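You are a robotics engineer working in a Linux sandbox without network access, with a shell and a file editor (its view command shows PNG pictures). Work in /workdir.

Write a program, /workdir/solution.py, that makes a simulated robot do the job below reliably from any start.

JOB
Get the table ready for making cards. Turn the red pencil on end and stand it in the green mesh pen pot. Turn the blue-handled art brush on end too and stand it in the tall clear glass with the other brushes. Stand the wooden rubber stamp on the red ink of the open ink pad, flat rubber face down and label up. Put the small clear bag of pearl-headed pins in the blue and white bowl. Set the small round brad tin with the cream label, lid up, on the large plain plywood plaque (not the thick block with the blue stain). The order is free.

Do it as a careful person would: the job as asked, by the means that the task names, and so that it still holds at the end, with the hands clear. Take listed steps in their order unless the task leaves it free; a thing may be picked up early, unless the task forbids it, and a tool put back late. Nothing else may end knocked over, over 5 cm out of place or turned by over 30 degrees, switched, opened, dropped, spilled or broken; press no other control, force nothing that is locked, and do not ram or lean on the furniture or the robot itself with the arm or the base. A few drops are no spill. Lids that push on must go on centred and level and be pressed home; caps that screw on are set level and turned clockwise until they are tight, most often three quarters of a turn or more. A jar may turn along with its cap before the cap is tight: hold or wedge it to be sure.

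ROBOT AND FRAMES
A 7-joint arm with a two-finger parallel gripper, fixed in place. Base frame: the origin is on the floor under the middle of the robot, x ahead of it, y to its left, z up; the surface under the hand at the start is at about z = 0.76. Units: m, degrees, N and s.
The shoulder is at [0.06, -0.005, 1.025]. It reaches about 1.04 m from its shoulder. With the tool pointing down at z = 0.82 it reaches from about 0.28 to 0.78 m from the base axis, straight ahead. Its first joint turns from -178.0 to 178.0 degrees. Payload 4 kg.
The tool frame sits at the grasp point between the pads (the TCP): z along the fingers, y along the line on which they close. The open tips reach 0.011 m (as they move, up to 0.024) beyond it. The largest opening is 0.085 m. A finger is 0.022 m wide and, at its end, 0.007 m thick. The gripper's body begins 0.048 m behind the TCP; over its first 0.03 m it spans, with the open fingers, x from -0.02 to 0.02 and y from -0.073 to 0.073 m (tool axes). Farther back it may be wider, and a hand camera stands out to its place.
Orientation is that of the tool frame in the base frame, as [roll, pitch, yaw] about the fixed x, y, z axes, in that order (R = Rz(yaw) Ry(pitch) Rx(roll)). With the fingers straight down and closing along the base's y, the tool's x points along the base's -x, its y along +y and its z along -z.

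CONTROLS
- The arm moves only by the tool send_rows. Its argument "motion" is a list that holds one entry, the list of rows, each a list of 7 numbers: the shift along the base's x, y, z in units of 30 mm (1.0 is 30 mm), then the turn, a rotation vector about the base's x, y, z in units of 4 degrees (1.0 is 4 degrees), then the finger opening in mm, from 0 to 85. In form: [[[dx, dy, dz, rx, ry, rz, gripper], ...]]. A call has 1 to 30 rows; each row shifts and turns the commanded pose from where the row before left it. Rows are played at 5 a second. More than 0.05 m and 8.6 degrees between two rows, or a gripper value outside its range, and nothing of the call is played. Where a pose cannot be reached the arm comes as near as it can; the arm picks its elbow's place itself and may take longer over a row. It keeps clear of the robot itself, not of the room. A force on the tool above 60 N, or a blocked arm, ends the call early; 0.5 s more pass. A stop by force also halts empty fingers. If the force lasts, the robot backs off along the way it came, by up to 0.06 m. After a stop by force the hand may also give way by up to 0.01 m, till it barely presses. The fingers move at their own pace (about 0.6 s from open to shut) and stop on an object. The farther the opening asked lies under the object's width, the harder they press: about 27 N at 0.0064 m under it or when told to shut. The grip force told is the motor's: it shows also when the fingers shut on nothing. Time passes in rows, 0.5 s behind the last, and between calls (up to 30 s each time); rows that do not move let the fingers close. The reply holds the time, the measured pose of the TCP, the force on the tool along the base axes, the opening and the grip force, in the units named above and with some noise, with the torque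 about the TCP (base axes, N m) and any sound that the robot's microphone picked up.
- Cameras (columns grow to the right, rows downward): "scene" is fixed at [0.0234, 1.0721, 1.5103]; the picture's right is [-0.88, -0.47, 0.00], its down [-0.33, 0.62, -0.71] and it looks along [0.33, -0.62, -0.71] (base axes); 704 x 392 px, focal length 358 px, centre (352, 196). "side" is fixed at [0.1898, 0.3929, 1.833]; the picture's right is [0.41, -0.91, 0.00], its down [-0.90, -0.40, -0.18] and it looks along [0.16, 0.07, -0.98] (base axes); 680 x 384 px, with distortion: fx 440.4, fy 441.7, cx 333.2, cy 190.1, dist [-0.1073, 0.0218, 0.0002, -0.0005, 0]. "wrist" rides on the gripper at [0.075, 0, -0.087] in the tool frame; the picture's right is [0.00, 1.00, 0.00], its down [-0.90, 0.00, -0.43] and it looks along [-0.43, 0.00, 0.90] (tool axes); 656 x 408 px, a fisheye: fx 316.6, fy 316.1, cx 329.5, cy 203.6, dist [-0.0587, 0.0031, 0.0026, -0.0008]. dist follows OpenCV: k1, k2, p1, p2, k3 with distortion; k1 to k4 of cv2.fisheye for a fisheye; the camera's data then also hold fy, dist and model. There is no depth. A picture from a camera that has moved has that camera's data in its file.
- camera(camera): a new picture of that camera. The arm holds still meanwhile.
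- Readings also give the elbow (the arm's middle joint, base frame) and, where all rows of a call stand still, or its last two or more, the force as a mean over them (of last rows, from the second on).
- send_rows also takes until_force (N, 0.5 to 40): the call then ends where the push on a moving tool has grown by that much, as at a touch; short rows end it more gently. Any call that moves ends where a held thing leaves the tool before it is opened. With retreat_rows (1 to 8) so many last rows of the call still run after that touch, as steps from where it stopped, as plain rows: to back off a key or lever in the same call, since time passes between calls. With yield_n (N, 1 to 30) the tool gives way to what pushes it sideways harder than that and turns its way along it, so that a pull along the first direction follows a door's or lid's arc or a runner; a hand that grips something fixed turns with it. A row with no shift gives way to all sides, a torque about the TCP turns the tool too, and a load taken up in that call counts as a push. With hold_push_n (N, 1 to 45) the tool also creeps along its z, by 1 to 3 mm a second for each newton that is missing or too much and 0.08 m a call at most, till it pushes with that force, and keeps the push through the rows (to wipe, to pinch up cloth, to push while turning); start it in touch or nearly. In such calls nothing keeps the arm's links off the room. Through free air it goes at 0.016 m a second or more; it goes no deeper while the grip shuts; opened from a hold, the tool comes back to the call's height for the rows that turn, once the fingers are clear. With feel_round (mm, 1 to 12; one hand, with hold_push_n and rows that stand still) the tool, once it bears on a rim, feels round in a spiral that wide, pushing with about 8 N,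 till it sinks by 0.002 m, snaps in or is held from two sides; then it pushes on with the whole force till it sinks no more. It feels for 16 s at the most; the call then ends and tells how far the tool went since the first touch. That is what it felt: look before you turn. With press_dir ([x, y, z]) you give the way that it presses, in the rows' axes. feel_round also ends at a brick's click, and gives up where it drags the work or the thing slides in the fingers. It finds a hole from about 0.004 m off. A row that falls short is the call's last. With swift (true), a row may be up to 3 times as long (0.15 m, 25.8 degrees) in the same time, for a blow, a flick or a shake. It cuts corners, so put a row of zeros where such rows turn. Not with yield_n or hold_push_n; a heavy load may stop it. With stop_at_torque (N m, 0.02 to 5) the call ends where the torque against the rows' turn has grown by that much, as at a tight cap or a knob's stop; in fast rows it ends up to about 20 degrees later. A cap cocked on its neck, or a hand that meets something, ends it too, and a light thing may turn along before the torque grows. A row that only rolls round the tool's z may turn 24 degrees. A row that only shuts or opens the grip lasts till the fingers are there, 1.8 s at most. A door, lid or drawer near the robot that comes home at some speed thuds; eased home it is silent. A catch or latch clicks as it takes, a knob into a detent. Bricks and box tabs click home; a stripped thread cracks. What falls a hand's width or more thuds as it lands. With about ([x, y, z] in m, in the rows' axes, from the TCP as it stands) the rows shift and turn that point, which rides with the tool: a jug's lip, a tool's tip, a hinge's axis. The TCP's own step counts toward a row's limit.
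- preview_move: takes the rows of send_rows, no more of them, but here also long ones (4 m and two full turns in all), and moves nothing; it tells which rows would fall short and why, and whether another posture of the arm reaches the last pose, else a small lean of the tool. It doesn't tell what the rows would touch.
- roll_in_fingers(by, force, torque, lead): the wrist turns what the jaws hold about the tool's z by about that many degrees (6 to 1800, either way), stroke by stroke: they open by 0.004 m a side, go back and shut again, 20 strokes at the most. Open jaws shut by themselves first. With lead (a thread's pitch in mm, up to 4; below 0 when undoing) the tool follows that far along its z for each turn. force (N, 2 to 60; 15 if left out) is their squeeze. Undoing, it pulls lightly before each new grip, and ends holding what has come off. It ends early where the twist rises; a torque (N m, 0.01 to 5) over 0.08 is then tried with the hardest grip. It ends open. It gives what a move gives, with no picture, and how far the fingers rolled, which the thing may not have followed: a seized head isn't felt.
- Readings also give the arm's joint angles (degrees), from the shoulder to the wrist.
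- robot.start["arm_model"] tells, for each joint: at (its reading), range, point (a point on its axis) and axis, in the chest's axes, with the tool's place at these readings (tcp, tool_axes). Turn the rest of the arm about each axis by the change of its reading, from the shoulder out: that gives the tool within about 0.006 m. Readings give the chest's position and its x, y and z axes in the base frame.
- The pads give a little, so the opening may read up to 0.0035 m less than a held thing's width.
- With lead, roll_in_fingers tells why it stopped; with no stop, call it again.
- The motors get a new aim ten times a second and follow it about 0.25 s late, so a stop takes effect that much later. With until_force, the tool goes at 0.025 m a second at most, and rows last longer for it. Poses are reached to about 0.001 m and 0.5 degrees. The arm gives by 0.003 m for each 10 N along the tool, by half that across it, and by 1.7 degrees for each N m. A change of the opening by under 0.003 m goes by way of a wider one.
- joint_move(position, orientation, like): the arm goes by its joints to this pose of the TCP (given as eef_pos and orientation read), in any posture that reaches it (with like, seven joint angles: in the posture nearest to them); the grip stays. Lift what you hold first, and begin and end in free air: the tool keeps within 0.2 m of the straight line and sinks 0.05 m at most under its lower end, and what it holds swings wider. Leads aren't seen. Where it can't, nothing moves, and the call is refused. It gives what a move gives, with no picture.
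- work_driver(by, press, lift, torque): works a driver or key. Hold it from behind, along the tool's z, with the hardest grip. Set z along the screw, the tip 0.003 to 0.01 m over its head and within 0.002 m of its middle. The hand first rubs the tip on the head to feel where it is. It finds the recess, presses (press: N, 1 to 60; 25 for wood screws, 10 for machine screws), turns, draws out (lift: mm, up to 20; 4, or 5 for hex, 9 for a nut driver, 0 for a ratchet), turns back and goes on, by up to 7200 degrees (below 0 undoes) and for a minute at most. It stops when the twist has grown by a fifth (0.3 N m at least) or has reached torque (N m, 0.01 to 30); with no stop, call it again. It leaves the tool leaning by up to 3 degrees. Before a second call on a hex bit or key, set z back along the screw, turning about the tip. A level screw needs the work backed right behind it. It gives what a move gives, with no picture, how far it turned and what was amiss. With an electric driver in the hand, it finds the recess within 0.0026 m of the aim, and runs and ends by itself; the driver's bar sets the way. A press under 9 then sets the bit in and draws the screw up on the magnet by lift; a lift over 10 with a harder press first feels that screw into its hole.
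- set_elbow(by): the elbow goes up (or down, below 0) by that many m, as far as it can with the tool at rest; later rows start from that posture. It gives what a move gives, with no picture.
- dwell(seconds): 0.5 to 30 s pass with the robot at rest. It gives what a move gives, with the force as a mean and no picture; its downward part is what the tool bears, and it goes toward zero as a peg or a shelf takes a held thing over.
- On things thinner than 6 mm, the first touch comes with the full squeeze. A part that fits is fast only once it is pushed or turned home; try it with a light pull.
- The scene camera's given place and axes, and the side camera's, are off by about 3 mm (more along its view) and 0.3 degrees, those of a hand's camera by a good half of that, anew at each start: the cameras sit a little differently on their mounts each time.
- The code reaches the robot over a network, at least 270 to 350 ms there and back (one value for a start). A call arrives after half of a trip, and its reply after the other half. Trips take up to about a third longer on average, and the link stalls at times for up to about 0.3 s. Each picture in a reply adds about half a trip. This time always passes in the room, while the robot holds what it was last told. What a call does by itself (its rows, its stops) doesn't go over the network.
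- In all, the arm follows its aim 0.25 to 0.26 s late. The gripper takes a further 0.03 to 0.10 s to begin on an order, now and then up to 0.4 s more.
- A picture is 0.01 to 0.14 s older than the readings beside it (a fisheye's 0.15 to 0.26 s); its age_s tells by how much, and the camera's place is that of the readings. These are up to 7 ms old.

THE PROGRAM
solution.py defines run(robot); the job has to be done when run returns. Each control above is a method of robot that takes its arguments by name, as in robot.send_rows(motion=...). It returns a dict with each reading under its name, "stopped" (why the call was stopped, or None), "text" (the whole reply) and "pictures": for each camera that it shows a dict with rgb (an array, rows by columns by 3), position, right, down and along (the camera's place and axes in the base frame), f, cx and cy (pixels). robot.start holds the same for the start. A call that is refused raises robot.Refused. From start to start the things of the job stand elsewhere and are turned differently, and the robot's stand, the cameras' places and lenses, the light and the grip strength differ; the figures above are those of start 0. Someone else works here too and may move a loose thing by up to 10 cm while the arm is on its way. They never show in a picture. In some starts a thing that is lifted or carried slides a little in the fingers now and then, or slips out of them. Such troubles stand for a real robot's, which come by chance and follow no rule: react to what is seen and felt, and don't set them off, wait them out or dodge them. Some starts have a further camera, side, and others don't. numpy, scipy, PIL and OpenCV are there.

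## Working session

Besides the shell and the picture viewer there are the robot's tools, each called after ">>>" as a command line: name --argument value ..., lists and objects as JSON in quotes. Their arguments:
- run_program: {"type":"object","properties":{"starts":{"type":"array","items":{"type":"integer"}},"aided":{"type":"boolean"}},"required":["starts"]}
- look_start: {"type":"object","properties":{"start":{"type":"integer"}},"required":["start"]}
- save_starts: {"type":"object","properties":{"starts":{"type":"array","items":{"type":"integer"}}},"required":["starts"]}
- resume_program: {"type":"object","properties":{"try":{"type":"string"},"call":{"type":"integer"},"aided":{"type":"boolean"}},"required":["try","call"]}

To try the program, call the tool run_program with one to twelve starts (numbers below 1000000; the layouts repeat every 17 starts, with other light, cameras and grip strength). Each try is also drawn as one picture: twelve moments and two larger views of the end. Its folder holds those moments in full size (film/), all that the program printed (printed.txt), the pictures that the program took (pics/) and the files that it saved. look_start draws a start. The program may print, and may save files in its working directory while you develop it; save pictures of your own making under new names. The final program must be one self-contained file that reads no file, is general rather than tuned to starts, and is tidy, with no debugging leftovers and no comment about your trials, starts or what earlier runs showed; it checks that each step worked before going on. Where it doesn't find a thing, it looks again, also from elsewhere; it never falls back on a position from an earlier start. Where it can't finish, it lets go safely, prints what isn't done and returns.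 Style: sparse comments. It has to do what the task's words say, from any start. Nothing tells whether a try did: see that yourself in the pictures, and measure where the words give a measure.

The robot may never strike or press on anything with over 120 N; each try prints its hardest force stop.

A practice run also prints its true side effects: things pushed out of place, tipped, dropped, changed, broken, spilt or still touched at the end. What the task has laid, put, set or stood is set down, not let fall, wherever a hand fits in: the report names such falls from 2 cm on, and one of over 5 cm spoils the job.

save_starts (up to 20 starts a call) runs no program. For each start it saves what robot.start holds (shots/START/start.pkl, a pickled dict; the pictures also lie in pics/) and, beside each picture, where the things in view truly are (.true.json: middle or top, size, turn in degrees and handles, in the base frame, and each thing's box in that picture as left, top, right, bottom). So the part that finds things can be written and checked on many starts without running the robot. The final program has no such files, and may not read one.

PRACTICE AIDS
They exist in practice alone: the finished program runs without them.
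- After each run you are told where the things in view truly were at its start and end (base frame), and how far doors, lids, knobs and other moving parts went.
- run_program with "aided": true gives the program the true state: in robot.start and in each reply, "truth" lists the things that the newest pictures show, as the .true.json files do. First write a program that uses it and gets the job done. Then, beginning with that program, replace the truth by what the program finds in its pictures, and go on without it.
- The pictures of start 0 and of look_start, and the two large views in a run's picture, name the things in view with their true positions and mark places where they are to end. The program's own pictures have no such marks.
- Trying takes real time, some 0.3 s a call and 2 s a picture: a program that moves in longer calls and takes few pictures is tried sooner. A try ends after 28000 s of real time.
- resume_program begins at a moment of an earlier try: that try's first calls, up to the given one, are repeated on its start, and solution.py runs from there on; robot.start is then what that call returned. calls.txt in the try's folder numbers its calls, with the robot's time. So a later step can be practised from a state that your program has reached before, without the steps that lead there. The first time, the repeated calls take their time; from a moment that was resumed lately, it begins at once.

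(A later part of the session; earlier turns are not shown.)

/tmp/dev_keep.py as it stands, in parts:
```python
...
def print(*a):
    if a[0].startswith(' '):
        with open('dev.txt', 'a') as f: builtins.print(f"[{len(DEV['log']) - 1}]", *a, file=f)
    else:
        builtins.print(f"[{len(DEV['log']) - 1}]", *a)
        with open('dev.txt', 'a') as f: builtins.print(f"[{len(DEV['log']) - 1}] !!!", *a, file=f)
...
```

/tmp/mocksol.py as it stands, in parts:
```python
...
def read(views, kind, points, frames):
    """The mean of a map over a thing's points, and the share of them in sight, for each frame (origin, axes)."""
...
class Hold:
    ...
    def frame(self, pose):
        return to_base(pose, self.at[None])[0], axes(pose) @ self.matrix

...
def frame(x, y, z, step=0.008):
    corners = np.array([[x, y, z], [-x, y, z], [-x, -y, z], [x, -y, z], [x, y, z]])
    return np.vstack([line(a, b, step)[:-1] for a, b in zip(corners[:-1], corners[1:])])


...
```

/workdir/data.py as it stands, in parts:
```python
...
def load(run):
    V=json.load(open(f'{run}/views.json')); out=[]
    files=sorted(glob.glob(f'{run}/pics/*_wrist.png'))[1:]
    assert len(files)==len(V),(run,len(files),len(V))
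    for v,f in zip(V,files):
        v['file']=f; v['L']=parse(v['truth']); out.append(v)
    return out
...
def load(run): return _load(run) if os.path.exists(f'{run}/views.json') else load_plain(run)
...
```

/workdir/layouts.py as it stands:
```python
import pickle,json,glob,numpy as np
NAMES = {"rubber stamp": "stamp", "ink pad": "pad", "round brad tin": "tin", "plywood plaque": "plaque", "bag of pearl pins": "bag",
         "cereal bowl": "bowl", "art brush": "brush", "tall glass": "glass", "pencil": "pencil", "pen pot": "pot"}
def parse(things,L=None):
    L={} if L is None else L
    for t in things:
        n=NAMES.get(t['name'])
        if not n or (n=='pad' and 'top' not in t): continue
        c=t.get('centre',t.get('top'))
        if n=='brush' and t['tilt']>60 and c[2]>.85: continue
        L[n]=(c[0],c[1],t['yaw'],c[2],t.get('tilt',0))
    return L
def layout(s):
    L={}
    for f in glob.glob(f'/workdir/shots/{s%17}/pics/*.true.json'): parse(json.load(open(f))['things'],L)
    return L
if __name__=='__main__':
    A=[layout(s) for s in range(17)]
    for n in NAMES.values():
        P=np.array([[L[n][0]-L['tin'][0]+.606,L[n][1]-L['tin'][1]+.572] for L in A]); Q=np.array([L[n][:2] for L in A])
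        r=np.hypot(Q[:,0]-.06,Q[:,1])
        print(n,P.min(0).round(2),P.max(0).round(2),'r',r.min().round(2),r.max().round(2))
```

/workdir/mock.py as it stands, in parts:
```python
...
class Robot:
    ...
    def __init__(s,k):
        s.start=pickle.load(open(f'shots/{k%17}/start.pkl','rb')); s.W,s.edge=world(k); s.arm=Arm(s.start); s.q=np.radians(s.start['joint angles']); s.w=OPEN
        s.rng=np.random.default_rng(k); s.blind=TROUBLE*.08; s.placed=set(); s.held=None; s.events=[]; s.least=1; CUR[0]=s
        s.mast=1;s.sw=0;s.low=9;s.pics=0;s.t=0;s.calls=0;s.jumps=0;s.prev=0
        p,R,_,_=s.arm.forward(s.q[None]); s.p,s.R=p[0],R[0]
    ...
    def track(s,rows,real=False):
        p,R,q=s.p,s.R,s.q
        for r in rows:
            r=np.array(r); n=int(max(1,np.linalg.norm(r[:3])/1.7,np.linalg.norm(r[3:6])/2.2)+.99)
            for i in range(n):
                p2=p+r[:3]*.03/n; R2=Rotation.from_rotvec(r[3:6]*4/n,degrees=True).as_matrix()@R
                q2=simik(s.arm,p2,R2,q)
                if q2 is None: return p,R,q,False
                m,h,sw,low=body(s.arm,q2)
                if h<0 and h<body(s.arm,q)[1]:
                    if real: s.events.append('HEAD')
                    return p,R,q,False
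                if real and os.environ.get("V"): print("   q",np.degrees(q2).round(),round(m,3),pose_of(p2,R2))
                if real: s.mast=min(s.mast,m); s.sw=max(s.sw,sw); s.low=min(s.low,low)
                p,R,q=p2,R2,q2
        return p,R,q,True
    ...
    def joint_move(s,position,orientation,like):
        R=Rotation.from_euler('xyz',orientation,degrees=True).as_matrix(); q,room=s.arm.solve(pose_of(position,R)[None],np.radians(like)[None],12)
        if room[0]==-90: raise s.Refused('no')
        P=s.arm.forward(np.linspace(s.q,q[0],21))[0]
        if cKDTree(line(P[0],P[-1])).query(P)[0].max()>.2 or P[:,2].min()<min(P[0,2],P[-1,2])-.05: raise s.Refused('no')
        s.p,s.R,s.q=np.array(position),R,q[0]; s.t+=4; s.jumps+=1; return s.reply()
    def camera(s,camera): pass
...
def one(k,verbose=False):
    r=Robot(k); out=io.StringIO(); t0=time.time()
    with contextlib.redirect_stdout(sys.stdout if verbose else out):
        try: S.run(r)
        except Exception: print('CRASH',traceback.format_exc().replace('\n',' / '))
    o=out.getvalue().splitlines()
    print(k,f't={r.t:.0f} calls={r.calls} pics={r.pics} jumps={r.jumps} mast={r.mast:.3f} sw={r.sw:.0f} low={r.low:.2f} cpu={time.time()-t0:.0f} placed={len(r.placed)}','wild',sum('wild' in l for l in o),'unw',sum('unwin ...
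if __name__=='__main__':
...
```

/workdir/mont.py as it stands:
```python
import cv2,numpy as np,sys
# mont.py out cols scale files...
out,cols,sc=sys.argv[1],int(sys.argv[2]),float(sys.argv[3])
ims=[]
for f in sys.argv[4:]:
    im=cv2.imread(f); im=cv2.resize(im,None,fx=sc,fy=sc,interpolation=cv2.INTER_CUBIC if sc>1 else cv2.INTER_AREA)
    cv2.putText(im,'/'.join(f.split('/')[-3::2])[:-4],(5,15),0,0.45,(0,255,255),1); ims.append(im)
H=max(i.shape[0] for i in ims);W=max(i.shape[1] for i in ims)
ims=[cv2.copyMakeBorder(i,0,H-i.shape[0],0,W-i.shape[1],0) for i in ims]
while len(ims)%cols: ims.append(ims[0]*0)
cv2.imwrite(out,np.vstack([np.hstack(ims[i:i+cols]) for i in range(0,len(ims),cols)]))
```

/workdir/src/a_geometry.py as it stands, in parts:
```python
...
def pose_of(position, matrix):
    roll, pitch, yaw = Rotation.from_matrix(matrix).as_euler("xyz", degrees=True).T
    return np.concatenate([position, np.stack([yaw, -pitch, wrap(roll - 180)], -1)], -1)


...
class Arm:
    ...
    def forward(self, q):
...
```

>>> run_program --starts '[368,369,370,371,372,373,374,375,376,377,378,379]'

```text
start 368: the program ran to its end; ended at 773 s after 385 calls; force stops 0; side effects: none; picture: runs/034_start368/film.png
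truly, at the start (base frame, m): pencil middle [0.293, 0.147, 0.764], turned -3.0 degrees; pen pot middle [0.52, 0.41, 0.809], turned -90.0 degrees; art brush middle [0.349, 0.281, 0.765], turned -80.0 degrees; tall glass middle [0.605, 0.18, 0.835], turned 64.0 degrees; rubber stamp middle [0.493, 0.264, 0.774], turned 38.0 degrees; ink pad top [0.713, 0.334, 0.774], turned 88.0 degrees; bag of pearl pins middle [0.48, 0.505, 0.783], turned 108.0 degrees; cereal bowl middle [0.332, 0.766, 0.79], turned 73.0 degrees; round brad tin middle [0.656, 0.522, 0.769], turned -138.0 degrees; plywood plaque middle [0.306, 0.524, 0.764], turned -122.0 degrees
truly, at the end (base frame, m): pencil middle [0.544, 0.429, 0.849], turned 40.0 degrees; pen pot middle [0.52, 0.41, 0.809], turned -90.0 degrees; art brush middle [0.619, 0.163, 0.886], turned -58.0 degrees; tall glass middle [0.605, 0.18, 0.835], turned 64.0 degrees; rubber stamp middle [0.715, 0.333, 0.788], turned 88.0 degrees; ink pad top [0.713, 0.334, 0.774], turned 88.0 degrees; bag of pearl pins middle [0.333, 0.77, 0.804], turned -19.0 degrees; cereal bowl middle [0.332, 0.766, 0.79], turned 73.0 degrees; round brad tin middle [0.306, 0.522, 0.778], turned -114.0 degrees; plywood plaque middle [0.306, 0.524, 0.764], turned -122.0 degrees; art brush middle [0.608, 0.201, 0.886], turned 82.0 degrees; art brush middle [0.596, 0.2, 0.886], turned 113.0 degrees; art brush middle [0.586, 0.174, 0.884], turned 158.0 degrees; ink pad middle [0.677, 0.335, 0.768], turned 88.0 degrees; yarn pompom middle [0.854, 0.522, 0.917], turned -91.0 degrees; mount board gift tag middle [0.83, 0.17, 0.761], turned -62.0 degrees
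truly, parts that move: charm organiser right clip turns from 0 (shut) to 100 (open) degrees: -0 at the start, -0 to -0 on the way, -0 at the end
stamp: the stamp is not seen where it was
brush: the brush has slipped out of the fingers
brush: a move was stopped (stopped in row 1: the held thing left the tool; the commanded pose is now the measured one)
pencil: a move was stopped (stopped in row 8: the held thing left the tool; the commanded pose is now the measured one)
All five things are in their places.

start 369: the program ran to its end; ended at 477 s after 244 calls; force stops 0; side effects: none; picture: runs/034_start369/film.png
truly, at the start (base frame, m): pencil middle [0.278, 0.171, 0.764], turned -106.0 degrees; pen pot middle [0.535, 0.406, 0.809], turned 162.0 degrees; art brush middle [0.467, 0.295, 0.765], turned 3.0 degrees; tall glass middle [0.677, 0.106, 0.835], turned 180.0 degrees; rubber stamp middle [0.556, 0.191, 0.774], turned 50.0 degrees; ink pad top [0.804, 0.25, 0.774], turned -12.0 degrees; bag of pearl pins middle [0.516, 0.612, 0.783], turned 130.0 degrees; cereal bowl middle [0.319, 0.619, 0.79], turned -19.0 degrees; round brad tin middle [0.656, 0.472, 0.769], turned -138.0 degrees; plywood plaque middle [0.423, 0.458, 0.764], turned 99.0 degrees; art brush middle [0.657, 0.1, 0.886], turned -162.0 degrees; art brush middle [0.663, 0.089, 0.886], turned -131.0 degrees; art brush middle [0.69, 0.091, 0.884], turned -86.0 degrees
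truly, at the end (base frame, m): pencil middle [0.559, 0.426, 0.849], turned -143.0 degrees; pen pot middle [0.535, 0.406, 0.809], turned 162.0 degrees; art brush middle [0.685, 0.125, 0.886], turned 62.0 degrees; tall glass middle [0.677, 0.106, 0.835], turned 180.0 degrees; rubber stamp middle [0.804, 0.249, 0.788], turned -11.0 degrees; ink pad top [0.804, 0.25, 0.774], turned -11.0 degrees; bag of pearl pins middle [0.32, 0.62, 0.803], turned 158.0 degrees; cereal bowl middle [0.319, 0.619, 0.79], turned -20.0 degrees; round brad tin middle [0.423, 0.458, 0.778], turned -140.0 degrees; plywood plaque middle [0.423, 0.458, 0.764], turned 99.0 degrees; art brush middle [0.69, 0.091, 0.884], turned -86.0 degrees; art brush middle [0.657, 0.1, 0.886], turned -162.0 degrees; art brush middle [0.663, 0.089, 0.886], turned -131.0 degrees; ink pad middle [0.811, 0.286, 0.768], turned -11.0 degrees; mount board gift tag middle [0.83, 0.12, 0.761], turned -62.0 degrees; leather tag middle [0.9, 0.155, 0.761], turned -12.0 degrees
truly, parts that move: charm organiser right clip turns from 0 (shut) to 100 (open) degrees: -0 at the start, -0 to -0 on the way, -0 at the end
All five things are in their places.

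start 370: the program ran to its end; ended at 586 s after 302 calls; force stops 0; side effects: none; picture: runs/034_start370/film.png
truly, at the start (base frame, m): pencil middle [0.247, 0.327, 0.764], turned -82.0 degrees; pen pot middle [0.506, 0.34, 0.809], turned 60.0 degrees; art brush middle [0.389, 0.229, 0.765], turned 89.0 degrees; tall glass middle [0.46, 0.112, 0.835], turned -7.0 degrees; rubber stamp middle [0.568, 0.175, 0.774], turned -180.0 degrees; ink pad top [0.711, 0.25, 0.774], turned -33.0 degrees; bag of pearl pins middle [0.431, 0.507, 0.783], turned 27.0 degrees; cereal bowl middle [0.335, 0.666, 0.79], turned 62.0 degrees; round brad tin middle [0.606, 0.472, 0.769], turned -138.0 degrees; plywood plaque middle [0.303, 0.478, 0.764], turned -177.0 degrees; art brush middle [0.448, 0.128, 0.884], turned 87.0 degrees; art brush middle [0.476, 0.126, 0.886], turned 42.0 degrees; art brush middle [0.481, 0.116, 0.886], turned 11.0 degrees
truly, at the end (base frame, m): pencil middle [0.532, 0.356, 0.848], turned -142.0 degrees; pen pot middle [0.506, 0.34, 0.809], turned 60.0 degrees; art brush middle [0.448, 0.095, 0.885], turned -126.0 degrees; tall glass middle [0.46, 0.112, 0.835], turned -7.0 degrees; rubber stamp middle [0.711, 0.25, 0.788], turned -33.0 degrees; ink pad top [0.711, 0.25, 0.774], turned -33.0 degrees; bag of pearl pins middle [0.337, 0.667, 0.804], turned -21.0 degrees; cereal bowl middle [0.335, 0.666, 0.79], turned 62.0 degrees; round brad tin middle [0.303, 0.477, 0.778], turned -116.0 degrees; plywood plaque middle [0.303, 0.478, 0.764], turned -177.0 degrees; ink pad middle [0.73, 0.281, 0.768], turned -33.0 degrees; art brush middle [0.476, 0.126, 0.886], turned 42.0 degrees; art brush middle [0.481, 0.116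, 0.886], turned 11.0 degrees; art brush middle [0.448, 0.128, 0.884], turned 87.0 degrees; mount board gift tag middle [0.78, 0.12, 0.761], turned -62.0 degrees; leather offcut middle [0.701, 0.029, 0.761], turned -70.0 degrees
truly, parts that move: right chest buckle turns from 170 (shut) to 0 (open) degrees: 22 at the start, 22 to 22 on the way, 22 at the end; right chest handle turns from -50 (shut) to 78 (open) degrees: 70 at the start, 70 to 70 on the way, 70 at the end; charm organiser right clip turns from 0 (shut) to 100 (open) degrees: -0 at the start, -0 to -0 on the way, -0 at the end
pencil: a move was stopped (stopped in row 10: the held thing left the tool; the commanded pose is now the measured one)
All five things are in their places.

start 371: the program ran to its end; ended at 809 s after 387 calls; force stops 0; side effects: none; picture: runs/034_start371/film.png
truly, at the start (base frame, m): pencil middle [0.25, 0.199, 0.764], turned 72.0 degrees; pen pot middle [0.479, 0.433, 0.809], turned 147.0 degrees; art brush middle [0.257, 0.388, 0.765], turned -33.0 degrees; tall glass middle [0.556, 0.179, 0.835], turned 67.0 degrees; rubber stamp middle [0.5, 0.324, 0.774], turned 33.0 degrees; ink pad top [0.673, 0.366, 0.774], turned 73.0 degrees; bag of pearl pins middle [0.482, 0.608, 0.783], turned 173.0 degrees; cereal bowl middle [0.296, 0.767, 0.79], turned -168.0 degrees; round brad tin middle [0.606, 0.522, 0.769], turned -138.0 degrees; plywood plaque middle [0.272, 0.565, 0.764], turned 94.0 degrees
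truly, at the end (base frame, m): pencil middle [0.498, 0.456, 0.849], turned 50.0 degrees; pen pot middle [0.479, 0.433, 0.809], turned 147.0 degrees; art brush middle [0.567, 0.161, 0.886], turned -47.0 degrees; tall glass middle [0.556, 0.179, 0.835], turned 67.0 degrees; rubber stamp middle [0.674, 0.364, 0.788], turned 73.0 degrees; ink pad top [0.673, 0.366, 0.774], turned 73.0 degrees; bag of pearl pins middle [0.297, 0.768, 0.804], turned 165.0 degrees; cereal bowl middle [0.296, 0.768, 0.79], turned -168.0 degrees; round brad tin middle [0.272, 0.564, 0.778], turned -113.0 degrees; plywood plaque middle [0.272, 0.565, 0.764], turned 94.0 degrees; art brush middle [0.558, 0.2, 0.886], turned 85.0 degrees; art brush middle [0.546, 0.198, 0.886], turned 116.0 degrees; art brush middle [0.537, 0.172, 0.884], turned 162.0 degrees; ink pad middle [0.638, 0.377, 0.768], turned 73.0 degrees; yarn pompom middle [0.803, 0.522, 0.917], turned -91.0 degrees; single brad card middle [0.703, 0.518, 0.762], turned -81.0 degrees
truly, parts that move: charm organiser right clip turns from 0 (shut) to 100 (open) degrees: -0 at the start, -0 to -0 on the way, -0 at the end
stamp: a move was stopped (stopped in row 3: the held thing left the tool; the commanded pose is now the measured one)
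stamp: the stamp is not seen where it was
stamp: the stamp is not seen where it was
All five things are in their places.

start 372: the program ran to its end; ended at 619 s after 294 calls; force stops 0; side effects: none; picture: runs/034_start372/film.png
truly, at the start (base frame, m): pencil middle [0.448, 0.346, 0.764], turned -140.0 degrees; pen pot middle [0.618, 0.176, 0.809], turned -164.0 degrees; art brush middle [0.524, 0.008, 0.765], turned 96.0 degrees; tall glass middle [0.704, -0.04, 0.835], turned 85.0 degrees; rubber stamp middle [0.657, 0.079, 0.774], turned -95.0 degrees; ink pad top [0.831, 0.131, 0.774], turned -13.0 degrees; bag of pearl pins middle [0.481, 0.465, 0.783], turned 103.0 degrees; cereal bowl middle [0.411, 0.708, 0.79], turned 133.0 degrees; round brad tin middle [0.706, 0.321, 0.769], turned -138.0 degrees; plywood plaque middle [0.482, 0.183, 0.764], turned -4.0 degrees; art brush middle [0.688, -0.052, 0.884], turned 179.0 degrees; art brush middle [0.689, -0.025, 0.886], turned 134.0 degrees; art brush middle [0.7, -0.02, 0.886], turned 103.0 degrees; cream mount board middle [0.6, -0.15, 0.761], turned -81.0 degrees; grey mount board middle [0.695, -0.15, 0.761], turned -97.0 degrees; plywood tag middle [0.6, -0.41, 0.762], turned -109.0 degrees
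truly, at the end (base frame, m): pencil middle [0.648, 0.186, 0.849], turned 24.0 degrees; pen pot middle [0.618, 0.176, 0.809], turned -164.0 degrees; art brush middle [0.72, -0.054, 0.886], turned -20.0 degrees; tall glass middle [0.704, -0.04, 0.835], turned 85.0 degrees; rubber stamp middle [0.831, 0.13, 0.788], turned 168.0 degrees; ink pad top [0.831, 0.132, 0.774], turned -13.0 degrees; bag of pearl pins middle [0.41, 0.708, 0.804], turned -29.0 degrees; cereal bowl middle [0.411, 0.708, 0.79], turned 133.0 degrees; round brad tin middle [0.481, 0.181, 0.778], turned -141.0 degrees; plywood plaque middle [0.482, 0.183, 0.764], turned -4.0 degrees; art brush middle [0.7, -0.02, 0.886], turned 103.0 degrees; art brush middle [0.689, -0.025, 0.886], turned 134.0 degrees; art brush middle [0.688, -0.052, 0.884], turned 176.0 degrees; ink pad middle [0.838, 0.167, 0.768], turned -13.0 degrees; yarn pompom middle [0.904, 0.321, 0.917], turned -91.0 degrees; right chest handle middle [0.955, 0.3, 0.895], turned to 70.0 degrees (shut -50.0, open 78.0)
truly, parts that move: right chest buckle turns from 170 (shut) to 0 (open) degrees: 22 at the start, 22 to 22 on the way, 22 at the end; right chest handle turns from -50 (shut) to 78 (open) degrees: 70 at the start, 70 to 70 on the way, 70 at the end; charm organiser right clip turns from 0 (shut) to 100 (open) degrees: -0 at the start, -0 to -0 on the way, -0 at the end; charm organiser lid turns from 0 (shut) to 165 (open) degrees: -0 at the start, -0 to -0 on the way, -0 at the end; charm organiser left clip turns from 0 (shut) to 100 (open) degrees: -0 at the start, -0 to -0 on the way, -0 at the end
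All five things are in their places.

start 373: the program ran to its end; ended at 611 s after 290 calls; force stops 0; side effects: none; picture: runs/034_start373/film.png
truly, at the start (base frame, m): pencil middle [0.301, 0.162, 0.764], turned -99.0 degrees; pen pot middle [0.542, 0.138, 0.809], turned -8.0 degrees; art brush middle [0.34, -0.028, 0.765], turned -169.0 degrees; tall glass middle [0.571, -0.084, 0.835], turned 127.0 degrees; rubber stamp middle [0.562, 0.018, 0.774], turned -49.0 degrees; ink pad top [0.807, 0.076, 0.774], turned 20.0 degrees; bag of pearl pins middle [0.455, 0.268, 0.783], turned -48.0 degrees; cereal bowl middle [0.458, 0.699, 0.79], turned -38.0 degrees; round brad tin middle [0.656, 0.272, 0.769], turned -138.0 degrees; plywood plaque middle [0.331, 0.499, 0.764], turned -9.0 degrees; art brush middle [0.554, -0.072, 0.886], turned 145.0 degrees; art brush middle [0.549, -0.083, 0.886], turned 176.0 degrees; art brush middle [0.567, -0.104, 0.884], turned -139.0 degrees
truly, at the end (base frame, m): pencil middle [0.574, 0.134, 0.85], turned 179.0 degrees; pen pot middle [0.542, 0.138, 0.809], turned -8.0 degrees; art brush middle [0.59, -0.075, 0.885], turned 31.0 degrees; tall glass middle [0.571, -0.084, 0.835], turned 127.0 degrees; rubber stamp middle [0.807, 0.075, 0.788], turned -160.0 degrees; ink pad top [0.807, 0.076, 0.774], turned 20.0 degrees; bag of pearl pins middle [0.458, 0.699, 0.804], turned -33.0 degrees; cereal bowl middle [0.457, 0.699, 0.79], turned -38.0 degrees; round brad tin middle [0.332, 0.498, 0.778], turned -101.0 degrees; plywood plaque middle [0.331, 0.499, 0.764], turned -9.0 degrees; ink pad middle [0.794, 0.109, 0.768], turned 20.0 degrees; yarn pompom middle [0.854, 0.272, 0.917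], turned -91.0 degrees; art brush middle [0.554, -0.072, 0.886], turned 145.0 degrees; right chest handle middle [0.905, 0.25, 0.895], turned to 70.0 degrees (shut -50.0, open 78.0); art brush middle [0.549, -0.083, 0.886], turned 176.0 degrees; art brush middle [0.567, -0.104, 0.884], turned -139.0 degrees
truly, parts that move: charm organiser right clip turns from 0 (shut) to 100 (open) degrees: -0 at the start, -0 to -0 on the way, -0 at the end; charm organiser left clip turns from 0 (shut) to 100 (open) degrees: -0 at the start, -0 to -0 on the way, -0 at the end; right chest handle turns from -50 (shut) to 78 (open) degrees: 70 at the start, 70 to 70 on the way, 70 at the end; right chest buckle turns from 170 (shut) to 0 (open) degrees: 22 at the start, 22 to 22 on the way, 22 at the end; charm organiser lid turns from 0 (shut) to 165 (open) degrees: -0 at the start, -0 to -0 on the way, -0 at the end
All five things are in their places.

start 374: the program ran to its end; ended at 558 s after 269 calls; force stops 0; side effects: none; picture: runs/034_start374/film.png
truly, at the start (base frame, m): pencil middle [0.325, 0.491, 0.764], turned 104.0 degrees; pen pot middle [0.459, 0.439, 0.809], turned -123.0 degrees; art brush middle [0.364, 0.278, 0.765], turned 53.0 degrees; tall glass middle [0.625, 0.22, 0.835], turned 149.0 degrees; rubber stamp middle [0.513, 0.315, 0.774], turned -85.0 degrees; ink pad top [0.745, 0.423, 0.774], turned -170.0 degrees; bag of pearl pins middle [0.429, 0.625, 0.783], turned -104.0 degrees; cereal bowl middle [0.379, 0.755, 0.79], turned 4.0 degrees; round brad tin middle [0.606, 0.572, 0.769], turned -138.0 degrees; plywood plaque middle [0.228, 0.767, 0.764], turned 171.0 degrees
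truly, at the end (base frame, m): pencil middle [0.48, 0.461, 0.849], turned -131.0 degrees; pen pot middle [0.459, 0.439, 0.809], turned -123.0 degrees; art brush middle [0.634, 0.239, 0.885], turned 65.0 degrees; tall glass middle [0.625, 0.22, 0.835], turned 150.0 degrees; rubber stamp middle [0.743, 0.419, 0.788], turned 10.0 degrees; ink pad top [0.745, 0.423, 0.774], turned -170.0 degrees; bag of pearl pins middle [0.379, 0.757, 0.804], turned -30.0 degrees; cereal bowl middle [0.379, 0.755, 0.79], turned 4.0 degrees; round brad tin middle [0.228, 0.766, 0.778], turned -106.0 degrees; plywood plaque middle [0.228, 0.767, 0.764], turned 171.0 degrees; art brush middle [0.605, 0.225, 0.886], turned 168.0 degrees; ink pad middle [0.751, 0.387, 0.768], turned -170.0 degrees; art brush middle [0.605, 0.213, 0.886], turned -161.0 degrees; art brush middle [0.629, 0.201, 0.884], turned -116.0 degrees; yarn pompom middle [0.803, 0.572, 0.917], turned -91.0 degrees; right chest handle middle [0.854, 0.55, 0.895], turned to 70.0 degrees (shut -50.0, open 78.0)
truly, parts that move: right chest buckle turns from 170 (shut) to 0 (open) degrees: 22 at the start, 22 to 22 on the way, 22 at the end; right chest handle turns from -50 (shut) to 78 (open) degrees: 70 at the start, 70 to 70 on the way, 70 at the end; charm organiser right clip turns from 0 (shut) to 100 (open) degrees: -0 at the start, -0 to -0 on the way, -0 at the end
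pencil: things have been moved
All five things are in their places.

start 375: the program ran to its end; ended at 520 s after 253 calls; force stops 0; side effects: none; picture: runs/034_start375/film.png
truly, at the start (base frame, m): pencil middle [0.249, 0.319, 0.764], turned 161.0 degrees; pen pot middle [0.463, 0.382, 0.809], turned 179.0 degrees; art brush middle [0.394, 0.182, 0.765], turned 85.0 degrees; tall glass middle [0.53, 0.155, 0.835], turned -138.0 degrees; rubber stamp middle [0.635, 0.406, 0.774], turned 28.0 degrees; ink pad top [0.762, 0.323, 0.774], turned -58.0 degrees; bag of pearl pins middle [0.494, 0.523, 0.783], turned 30.0 degrees; cereal bowl middle [0.406, 0.78, 0.79], turned -169.0 degrees; round brad tin middle [0.606, 0.522, 0.769], turned -138.0 degrees; plywood plaque middle [0.213, 0.427, 0.764], turned 86.0 degrees; art brush middle [0.519, 0.137, 0.886], turned -120.0 degrees; art brush middle [0.531, 0.133, 0.886], turned -89.0 degrees; art brush middle [0.55, 0.153, 0.884], turned -44.0 degrees
truly, at the end (base frame, m): pencil middle [0.488, 0.401, 0.85], turned 37.0 degrees; pen pot middle [0.463, 0.382, 0.809], turned 179.0 degrees; art brush middle [0.522, 0.175, 0.886], turned 112.0 degrees; tall glass middle [0.53, 0.155, 0.835], turned -138.0 degrees; rubber stamp middle [0.762, 0.323, 0.788], turned -59.0 degrees; ink pad top [0.763, 0.324, 0.774], turned -58.0 degrees; bag of pearl pins middle [0.405, 0.78, 0.803], turned -30.0 degrees; cereal bowl middle [0.406, 0.78, 0.79], turned -169.0 degrees; round brad tin middle [0.214, 0.426, 0.778], turned -112.0 degrees; plywood plaque middle [0.213, 0.427, 0.764], turned 87.0 degrees; ink pad middle [0.793, 0.343, 0.768], turned -58.0 degrees; art brush middle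 [0.55, 0.153, 0.884], turned -44.0 degrees; yarn pompom middle [0.803, 0.522, 0.917], turned -91.0 degrees; mount board gift tag middle [0.78, 0.17, 0.761], turned -62.0 degrees; right chest handle middle [0.854, 0.5, 0.895], turned to 70.0 degrees (shut -50.0, open 78.0); art brush middle [0.531, 0.133, 0.886], turned -89.0 degrees
truly, parts that move: right chest handle turns from -50 (shut) to 78 (open) degrees: 70 at the start, 70 to 70 on the way, 70 at the end; right chest buckle turns from 170 (shut) to 0 (open) degrees: 22 at the start, 22 to 22 on the way, 22 at the end; charm organiser right clip turns from 0 (shut) to 100 (open) degrees: -0 at the start, -0 to -0 on the way, -0 at the end
All five things are in their places.

start 376: the program ran to its end; ended at 477 s after 234 calls; force stops 0; side effects: none; picture: runs/034_start376/film.png
truly, at the start (base frame, m): pencil middle [0.294, 0.394, 0.764], turned -28.0 degrees; pen pot middle [0.448, 0.391, 0.809], turned -117.0 degrees; art brush middle [0.303, 0.161, 0.765], turned -80.0 degrees; tall glass middle [0.537, 0.112, 0.835], turned 9.0 degrees; rubber stamp middle [0.441, 0.209, 0.774], turned 2.0 degrees; ink pad top [0.613, 0.294, 0.774], turned -135.0 degrees; bag of pearl pins middle [0.463, 0.573, 0.783], turned -80.0 degrees; cereal bowl middle [0.381, 0.771, 0.79], turned 63.0 degrees; round brad tin middle [0.606, 0.472, 0.769], turned -138.0 degrees; plywood plaque middle [0.369, 0.538, 0.764], turned -94.0 degrees; art brush middle [0.521, 0.124, 0.884], turned 103.0 degrees; art brush middle [0.548, 0.13, 0.886], turned 58.0 degrees; art brush middle [0.556, 0.121, 0.886], turned 27.0 degrees; cream mount board middle [0.5, 0.0, 0.761], turned -81.0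 degrees
truly, at the end (base frame, m): pencil middle [0.475, 0.408, 0.849], turned -153.0 degrees; pen pot middle [0.448, 0.391, 0.809], turned -117.0 degrees; art brush middle [0.528, 0.093, 0.885], turned -117.0 degrees; tall glass middle [0.537, 0.112, 0.835], turned 9.0 degrees; rubber stamp middle [0.611, 0.296, 0.788], turned 46.0 degrees; ink pad top [0.613, 0.294, 0.774], turned -135.0 degrees; bag of pearl pins middle [0.379, 0.769, 0.804], turned -20.0 degrees; cereal bowl middle [0.381, 0.771, 0.79], turned 63.0 degrees; round brad tin middle [0.368, 0.538, 0.778], turned -119.0 degrees; plywood plaque middle [0.369, 0.538, 0.764], turned -94.0 degrees; art brush middle [0.548, 0.13, 0.886], turned 58.0 degrees; art brush middle [0.556, 0.121, 0.886], turned 27.0 degrees; art brush middle [0.521, 0.124, 0.884], turned 103.0 degrees; ink pad middle [0.639, 0.269, 0.768], turned -135.0 degrees; single brad card middle [0.703, 0.468, 0.762], turned -81.0 degrees; yarn pompom middle [0.804, 0.472, 0.917], turned -91.0 degrees
truly, parts that move: charm organiser right clip turns from 0 (shut) to 100 (open) degrees: -0 at the start, -0 to -0 on the way, -0 at the end; charm organiser left clip turns from 0 (shut) to 100 (open) degrees: -0 at the start, -0 to -0 on the way, -0 at the end
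All five things are in their places.

start 377: the program ran to its end; ended at 1647 s after 1041 calls; force stops 0; side effects: pencil on the floor; pencil was dropped, not set down; picture: runs/034_start377/film.png
truly, at the start (base frame, m): pencil middle [0.297, -0.148, 0.764], turned 99.0 degrees; pen pot middle [0.681, -0.045, 0.809], turned 2.0 degrees; art brush middle [0.506, 0.014, 0.765], turned -19.0 degrees; tall glass middle [0.806, -0.108, 0.835], turned 5.0 degrees; rubber stamp middle [0.587, -0.087, 0.774], turned -34.0 degrees; ink pad top [0.81, 0.07, 0.774], turned -179.0 degrees; bag of pearl pins middle [0.441, 0.273, 0.783], turned 173.0 degrees; cereal bowl middle [0.421, 0.63, 0.79], turned 2.0 degrees; round brad tin middle [0.706, 0.221, 0.769], turned -138.0 degrees; plywood plaque middle [0.461, 0.408, 0.764], turned -122.0 degrees
truly, at the end (base frame, m): pencil middle [0.262, -0.155, 0.004], turned -72.0 degrees; pen pot middle [0.681, -0.045, 0.809], turned 2.0 degrees; art brush middle [0.793, -0.124, 0.885], turned -136.0 degrees; tall glass middle [0.806, -0.108, 0.835], turned 5.0 degrees; rubber stamp middle [0.809, 0.071, 0.788], turned 1.0 degrees; ink pad top [0.81, 0.07, 0.774], turned -179.0 degrees; bag of pearl pins middle [0.42, 0.633, 0.804], turned -33.0 degrees; cereal bowl middle [0.421, 0.63, 0.79], turned 3.0 degrees; round brad tin middle [0.46, 0.408, 0.778], turned -111.0 degrees; plywood plaque middle [0.461, 0.408, 0.764], turned -122.0 degrees; art brush middle [0.791, -0.095, 0.884], turned 99.0 degrees; art brush middle [0.819, -0.091, 0.886], turned 54.0 degrees; art brush middle [0.825, -0.1, 0.886], turned 23.0 degrees; ink pad middle [0.81, 0.034, 0.768], turned -179.0 degrees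; yarn pompom middle [0.904, 0.221, 0.917], turned -91.0 degrees; right chest handle middle [0.955, 0.2, 0.895], turned to 70.0 degrees (shut -50.0, open 78.0)
truly, parts that move: right chest buckle turns from 170 (shut) to 0 (open) degrees: 22 at the start, 22 to 22 on the way, 22 at the end; charm organiser right clip turns from 0 (shut) to 100 (open) degrees: -0 at the start, -0 to -0 on the way, -0 at the end; charm organiser lid turns from 0 (shut) to 165 (open) degrees: -0 at the start, -0 to -0 on the way, -0 at the end; charm organiser left clip turns from 0 (shut) to 100 (open) degrees: -0 at the start, -0 to -0 on the way, -0 at the end; right chest handle turns from -50 (shut) to 78 (open) degrees: 70 at the start, 70 to 70 on the way, 70 at the end; press lever turns from 0 (shut) to 95 (open) degrees: -0 at the start, -0 to -0 on the way, -0 at the end
pencil: a move was stopped (stopped in row 7: the held thing left the tool; the commanded pose is now the measured one)
pencil: not found: pencil
pencil: not found: pencil
pencil: not found: pencil
pencil: not found: pencil
pencil: not found: pencil
pencil: not found: pencil
pencil: not found: pencil
pencil: not found: pencil
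pencil: not found: pencil
pencil: not found: pencil
pencil: not found: pencil
Not done: the pencil is not in its place at the pot.

start 378: the program ran to its end; ended at 600 s after 281 calls; force stops 0; side effects: none; picture: runs/034_start378/film.png
truly, at the start (base frame, m): pencil middle [0.394, 0.301, 0.764], turned 78.0 degrees; pen pot middle [0.49, 0.306, 0.809], turned -93.0 degrees; art brush middle [0.318, 0.285, 0.765], turned 84.0 degrees; tall glass middle [0.516, 0.131, 0.835], turned -82.0 degrees; rubber stamp middle [0.47, 0.22, 0.774], turned -90.0 degrees; ink pad top [0.676, 0.279, 0.774], turned 93.0 degrees; bag of pearl pins middle [0.485, 0.437, 0.783], turned 115.0 degrees; cereal bowl middle [0.386, 0.697, 0.79], turned 166.0 degrees; round brad tin middle [0.606, 0.472, 0.769], turned -138.0 degrees; plywood plaque middle [0.236, 0.52, 0.764], turned -79.0 degrees
truly, at the end (base frame, m): pencil middle [0.513, 0.328, 0.85], turned -139.0 degrees; pen pot middle [0.491, 0.307, 0.809], turned -93.0 degrees; art brush middle [0.497, 0.138, 0.885], turned 164.0 degrees; tall glass middle [0.516, 0.131, 0.835], turned -82.0 degrees; rubber stamp middle [0.679, 0.278, 0.788], turned -87.0 degrees; ink pad top [0.676, 0.279, 0.774], turned 93.0 degrees; bag of pearl pins middle [0.386, 0.7, 0.804], turned -29.0 degrees; cereal bowl middle [0.386, 0.697, 0.79], turned 167.0 degrees; round brad tin middle [0.236, 0.52, 0.778], turned -108.0 degrees; plywood plaque middle [0.236, 0.52, 0.764], turned -79.0 degrees; art brush middle [0.529, 0.146, 0.884], turned 12.0 degrees; art brush middle [0.534, 0.119, 0.886], turned -33.0 degrees; art brush middle [0.525, 0.112, 0.886], turned -64.0 degrees; ink pad middle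 [0.64, 0.278, 0.768], turned 93.0 degrees; yarn pompom middle [0.804, 0.472, 0.917], turned -91.0 degrees; mount board gift tag middle [0.78, 0.12, 0.761], turned -62.0 degrees
truly, parts that move: charm organiser right clip turns from 0 (shut) to 100 (open) degrees: -0 at the start, -0 to -0 on the way, -0 at the end
All five things are in their places.

start 379: the program ran to its end; ended at 504 s after 251 calls; force stops 0; side effects: none; picture: runs/034_start379/film.png
truly, at the start (base frame, m): pencil middle [0.241, 0.18, 0.764], turned 57.0 degrees; pen pot middle [0.443, 0.402, 0.809], turned 40.0 degrees; art brush middle [0.354, 0.451, 0.765], turned 98.0 degrees; tall glass middle [0.607, 0.176, 0.835], turned -158.0 degrees; rubber stamp middle [0.498, 0.211, 0.774], turned -78.0 degrees; ink pad top [0.632, 0.314, 0.774], turned -82.0 degrees; bag of pearl pins middle [0.491, 0.559, 0.783], turned -78.0 degrees; cereal bowl middle [0.248, 0.882, 0.79], turned -175.0 degrees; round brad tin middle [0.606, 0.522, 0.769], turned -138.0 degrees; plywood plaque middle [0.271, 0.705, 0.764], turned 124.0 degrees; art brush middle [0.591, 0.163, 0.886], turned -140.0 degrees
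truly, at the end (base frame, m): pencil middle [0.454, 0.431, 0.849], turned 77.0 degrees; pen pot middle [0.443, 0.402, 0.809], turned 40.0 degrees; art brush middle [0.605, 0.197, 0.885], turned 88.0 degrees; tall glass middle [0.607, 0.176, 0.835], turned -158.0 degrees; rubber stamp middle [0.633, 0.313, 0.788], turned -81.0 degrees; ink pad top [0.632, 0.313, 0.774], turned -82.0 degrees; bag of pearl pins middle [0.248, 0.885, 0.804], turned -17.0 degrees; cereal bowl middle [0.248, 0.882, 0.79], turned -175.0 degrees; round brad tin middle [0.272, 0.704, 0.778], turned -108.0 degrees; plywood plaque middle [0.271, 0.705, 0.764], turned 124.0 degrees; art brush middle [0.591, 0.163, 0.886], turned -140.0 degrees; art brush middle [0.625, 0.167, 0.884], turned -64.0 degrees; art brush middle [0.6, 0.155, 0.886], turned -109.0 degrees; ink pad middle [0.668, 0.319, 0.768], turned -82.0 degrees; yarn pompom middle [0.804, 0.522, 0.917], turned -91.0 degrees; single brad card middle [0.703, 0.518, 0.762], turned -81.0 degrees
truly, parts that move: charm organiser right clip turns from 0 (shut) to 100 (open) degrees: -0 at the start, -0 to -0 on the way, -0 at the end; charm organiser left clip turns from 0 (shut) to 100 (open) degrees: -0 at the start, -0 to -0 on the way, -0 at the end
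All five things are in their places.
```

View /workdir/runs/034_start377/film.png

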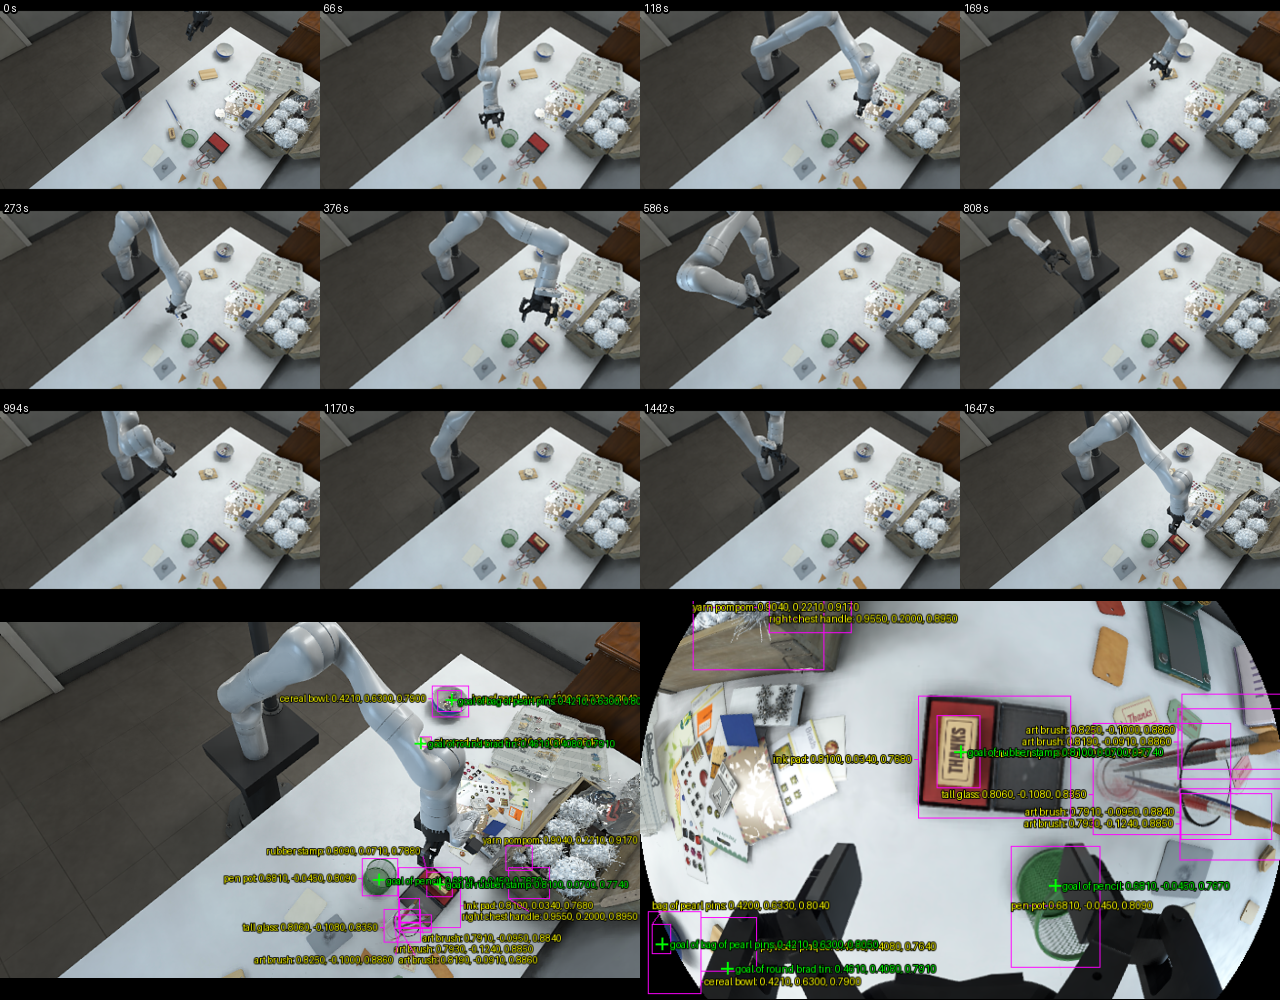

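```bash
cd /workdir && python3 - <<'EOF'
import json,glob,os,numpy as np
fs=sorted(glob.glob('runs/034_start377/pics/*_wrist.json'),key=lambda f:int(os.path.basename(f).split('_')[0]))
print(len(fs)); 
for f in fs[40:66]:
    j=json.load(open(f)); print(os.path.basename(f),np.round(j['position'],3),np.round(j['along'],2))
EOF
sed -n 175,235p runs/034_start377/calls.txt | tr '\n' ';'
```

```text
236
179_wrist.json [ 0.532 -0.129  0.968] [-0.1   0.48 -0.87]
183_wrist.json [ 0.53  -0.104  0.912] [-0.1   0.48 -0.87]
187_wrist.json [ 0.529 -0.093  0.895] [-0.1   0.49 -0.87]
196_wrist.json [ 0.572 -0.178  1.162] [ 0.84  0.24 -0.49]
199_wrist.json [ 0.63  -0.162  1.16 ] [ 0.84  0.24 -0.49]
201_wrist.json [ 0.676 -0.15   1.162] [ 0.83  0.24 -0.5 ]
204_wrist.json [ 0.676 -0.15   1.066] [ 0.83  0.24 -0.5 ]
208_wrist.json [ 0.671 -0.167  0.988] [ 0.85  0.28 -0.45]
214_wrist.json [ 0.676 -0.091  1.209] [ 0.24 -0.03 -0.97]
217_wrist.json [ 0.725 -0.003  1.212] [ 0.15 -0.19 -0.97]
221_wrist.json [ 0.322 -0.163  1.052] [-0.23  0.14 -0.96]
227_wrist.json [ 0.315 -0.258  0.975] [-0.07  0.38 -0.92]
230_wrist.json [ 0.31  -0.235  0.92 ] [-0.07  0.37 -0.93]
234_wrist.json [ 0.308 -0.226  0.899] [-0.07  0.38 -0.92]
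245_wrist.json [ 0.035 -0.146  1.05 ] [ 0.41  0.13 -0.9 ]
248_wrist.json [ 0.219 -0.068  1.119] [-0.03  0.1  -0.99]
251_wrist.json [ 0.152 -0.11   1.122] [ 0.06  0.02 -1.  ]
257_wrist.json [0.42 0.66 1.22] [ 0.09  0.13 -0.99]
260_wrist.json [0.218 0.561 1.22 ] [-0.03 -0.09 -1.  ]
263_wrist.json [0.502 0.46  1.222] [ 0.17  0.14 -0.98]
266_wrist.json [0.378 0.24  1.219] [-0.15 -0.11 -0.98]
269_wrist.json [0.579 0.183 1.22 ] [ 0.19  0.07 -0.98]
272_wrist.json [ 0.458 -0.08   1.221] [-0.12  0.   -0.99]
276_wrist.json [0.331 0.62  1.22 ] [ 0.    0.04 -1.  ]
279_wrist.json [0.379 0.343 1.222] [ 0.    0.04 -1.  ]
282_wrist.json [0.398 0.06  1.219] [ 0.    0.05 -1.  ]
175 357.1 s camera;176 359.9 s send_rows;177 362.3 s send_rows;178 363.0 s preview_move;179 369.9 s send_rows;180 371.4 s send_rows;181 371.7 s camera;182 372.9 s preview_move;183 375.4 s send_rows;184 375.7 s camera;185 377.2 s preview_move;186 381.9 s send_rows;187 382.3 s camera;188 383.5 s preview_move;189 384.9 s send_rows;190 393.8 s joint_move;191 395.8 s send_rows;192 396.2 s camera;193 397.6 s send_rows;194 400.6 s send_rows;195 400.9 s camera;196 403.1 s send_rows;197 405.7 s send_rows;198 406.8 s send_rows;199 407.1 s camera;200 409.5 s send_rows;201 410.9 s send_rows;202 412.3 s send_rows;203 414.1 s preview_move;204 416.4 s send_rows;205 417.4 s send_rows;206 418.9 s preview_move;207 421.9 s send_rows;208 423.6 s send_rows;209 423.9 s camera;210 424.8 s preview_move;211 429.0 s send_rows;212 429.4 s camera;213 430.5 s preview_move;214 435.1 s send_rows;215 435.4 s camera;216 436.4 s preview_move;217 437.4 s send_rows;218 449.6 s joint_move;219 450.6 s send_rows;220 451.0 s camera;221 451.6 s preview_move;222 454.4 s send_rows;223 454.8 s camera;224 455.6 s preview_move;225 457.8 s send_rows;226 458.2 s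 camera;227 458.9 s preview_move;228 461.1 s send_rows;229 461.5 s camera;230 462.1 s preview_move;231 464.1 s send_rows;232 464.5 s camera;233 465.2 s preview_move;234 469.6 s send_rows;235 470.0 s camera;
```

```bash
cd /workdir && export OMP_NUM_THREADS=1 OPENBLAS_NUM_THREADS=1 && cat > /tmp/e4.py <<'EOF'
s=open('/workdir/mock.py').read()
s=s.replace("                if real: s.mast=min(","                if real and s.held: s.carry.append(s.held.frame(pose_of(p2,R2))[0])\n                if real: s.mast=min(")
s=s.replace("s.mast=1;s.sw=0;","s.carry=[];s.mast=1;s.sw=0;")
s=s.replace("        s.p,s.R,s.q=np.array(position),R,q[0];","        if s.held: s.carry+=[s.held.frame(p)[0] for p in pose_of(*s.arm.forward(np.linspace(s.q,q[0],15))[:2])]\n        s.p,s.R,s.q=np.array(position),R,q[0];")
s=s.replace("    print(k,f't=","    C=np.array(r.carry); over=C[:,0]-r.edge\n    print(k,f'edge: min {over.min():.2f} off {(over<0).sum()} close {(over<.06).sum()}/{len(C)} z {C[:,2].mean():.2f} {C[:,2].max():.2f}',f't=")
open('/workdir/mock.py','w').write(s)
EOF
python3 /tmp/e4.py; time python3 mock.py 0 17 2>&1 | cut -c1-170; python3 - <<'EOF'
from layouts import layout
for k in range(17):
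    L=layout(k); print(k, round(L['tin'][0]-.415,3), round(min(v[0] for v in L.values()),3), end=' | ')
EOF
```

```text
1 edge: min 0.01 off 0 close 49/399 z 0.88 1.08 t=334 calls=145 pics=68 jumps=7 mast=0.034 sw=33 low=1.17 cpu=25 placed=5 wild 0 unw 0 ['brush'] ['st1.54', 'ti0.0', 'ba2.
0 edge: min 0.00 off 0 close 40/404 z 0.88 1.08 t=310 calls=136 pics=68 jumps=1 mast=0.059 sw=40 low=1.15 cpu=25 placed=5 wild 0 unw 0 ['brush'] ['st1.29', 'ti0.17', 'ba3
2 edge: min 0.06 off 0 close 0/396 z 0.91 1.11 t=295 calls=122 pics=64 jumps=2 mast=0.047 sw=36 low=1.16 cpu=17 placed=5 wild 0 unw 0 [] ['st0.5', 'ti0.32', 'ba1.98', 'br
3 edge: min -0.07 off 9 close 16/440 z 0.90 1.20 t=343 calls=147 pics=68 jumps=7 mast=0.061 sw=46 low=1.12 cpu=25 placed=5 wild 0 unw 0 ['brush'] ['st0.61', 'ti0.0', 'ba1
5 edge: min 0.05 off 0 close 38/400 z 0.88 1.11 t=324 calls=139 pics=68 jumps=3 mast=0.038 sw=46 low=1.13 cpu=27 placed=5 wild 0 unw 0 ['brush'] ['st1.71', 'ti0.18', 'ba2
4 edge: min 0.04 off 0 close 35/384 z 0.88 1.09 t=363 calls=151 pics=73 jumps=7 mast=-0.022 sw=52 low=1.18 cpu=44 placed=5 wild 1 unw 1 ['brush'] ['st3.64', 'ti0.0', 'ba3
6 edge: min -0.03 off 8 close 90/422 z 0.88 1.05 t=317 calls=137 pics=68 jumps=1 mast=0.043 sw=37 low=1.16 cpu=26 placed=5 wild 0 unw 0 ['brush'] ['st0.73', 'ti0.0', 'ba4
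7 edge: min 0.05 off 0 close 32/392 z 0.91 1.11 t=285 calls=120 pics=64 jumps=1 mast=0.034 sw=52 low=1.13 cpu=18 placed=5 wild 0 unw 0 [] ['st0.67', 'ti0.18', 'ba2.57', '
8 edge: min -0.04 off 6 close 17/380 z 0.90 1.18 t=317 calls=130 pics=64 jumps=8 mast=0.028 sw=26 low=1.18 cpu=24 placed=5 wild 0 unw 0 [] ['st3.29', 'ti0.0', 'ba2.74', '
9 edge: min -0.01 off 3 close 55/418 z 0.88 1.05 t=347 calls=145 pics=68 jumps=4 mast=0.055 sw=50 low=1.12 cpu=44 placed=5 wild 0 unw 0 ['brush'] ['st3.53', 'ti0.18', 'ba
10 edge: min 0.03 off 0 close 16/484 z 0.86 1.05 t=389 calls=173 pics=76 jumps=4 mast=0.044 sw=46 low=1.14 cpu=43 placed=5 wild 0 unw 0 ['stamp', 'brush', 'pencil'] ['st1
11 edge: min 0.02 off 0 close 29/409 z 0.90 1.11 t=316 calls=135 pics=68 jumps=0 mast=0.046 sw=30 low=1.18 cpu=32 placed=5 wild 0 unw 0 ['pencil'] ['st1.09', 'ti0.18', 'b
12 edge: min 0.04 off 0 close 7/381 z 0.88 1.11 t=302 calls=134 pics=68 jumps=0 mast=0.049 sw=47 low=1.16 cpu=19 placed=5 wild 0 unw 0 ['brush'] ['st0.76', 'ti0.25', 'ba1
13 edge: min 0.01 off 0 close 19/406 z 0.88 1.05 t=321 calls=137 pics=68 jumps=1 mast=0.038 sw=43 low=1.18 cpu=17 placed=5 wild 1 unw 0 ['brush'] ['st0.91', 'ti0.0', 'ba1
14 edge: min 0.06 off 0 close 6/391 z 0.88 1.11 t=322 calls=141 pics=68 jumps=4 mast=0.034 sw=36 low=1.17 cpu=15 placed=5 wild 0 unw 0 ['brush'] ['st1.62', 'ti0.0', 'ba2.
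16 edge: min -0.01 off 3 close 20/419 z 0.89 1.11 t=323 calls=136 pics=67 jumps=1 mast=0.070 sw=37 low=1.18 cpu=20 placed=5 wild 0 unw 0 ['brush'] ['st2.9', 'ti0.0', 'ba1
15 edge: min 0.06 off 0 close 1/487 z 0.86 1.05 t=389 calls=170 pics=76 jumps=2 mast=0.072 sw=41 low=1.16 cpu=29 placed=5 wild 0 unw 0 ['stamp', 'brush', 'pencil'] ['st0.
0 0.191 0.228 | 1 0.191 0.213 | 2 0.191 0.294 | 3 0.291 0.297 | 4 0.191 0.236 | 5 0.191 0.241 | 6 0.191 0.216 | 7 0.241 0.297 | 8 0.191 0.26 | 9 0.241 0.285 | 10 0.191 0.218 | 11 0.241 0.293 | 12 0.241 0.278 | 13 0.191 0.247 | 14 0.191 0.25 | 15 0.291 0.411 | 16 0.241 0.301 | 
real	3m45.989s
user	7m26.030s
sys	0m0.394s
```

```bash
cd /workdir && python3 mont.py v/m.png 2 1 runs/034_start377/pics/221_wrist.png runs/034_start377/pics/245_wrist.png runs/034_start377/pics/248_wrist.png runs/034_start377/pics/282_wrist.png
```

```text
(no output)
```

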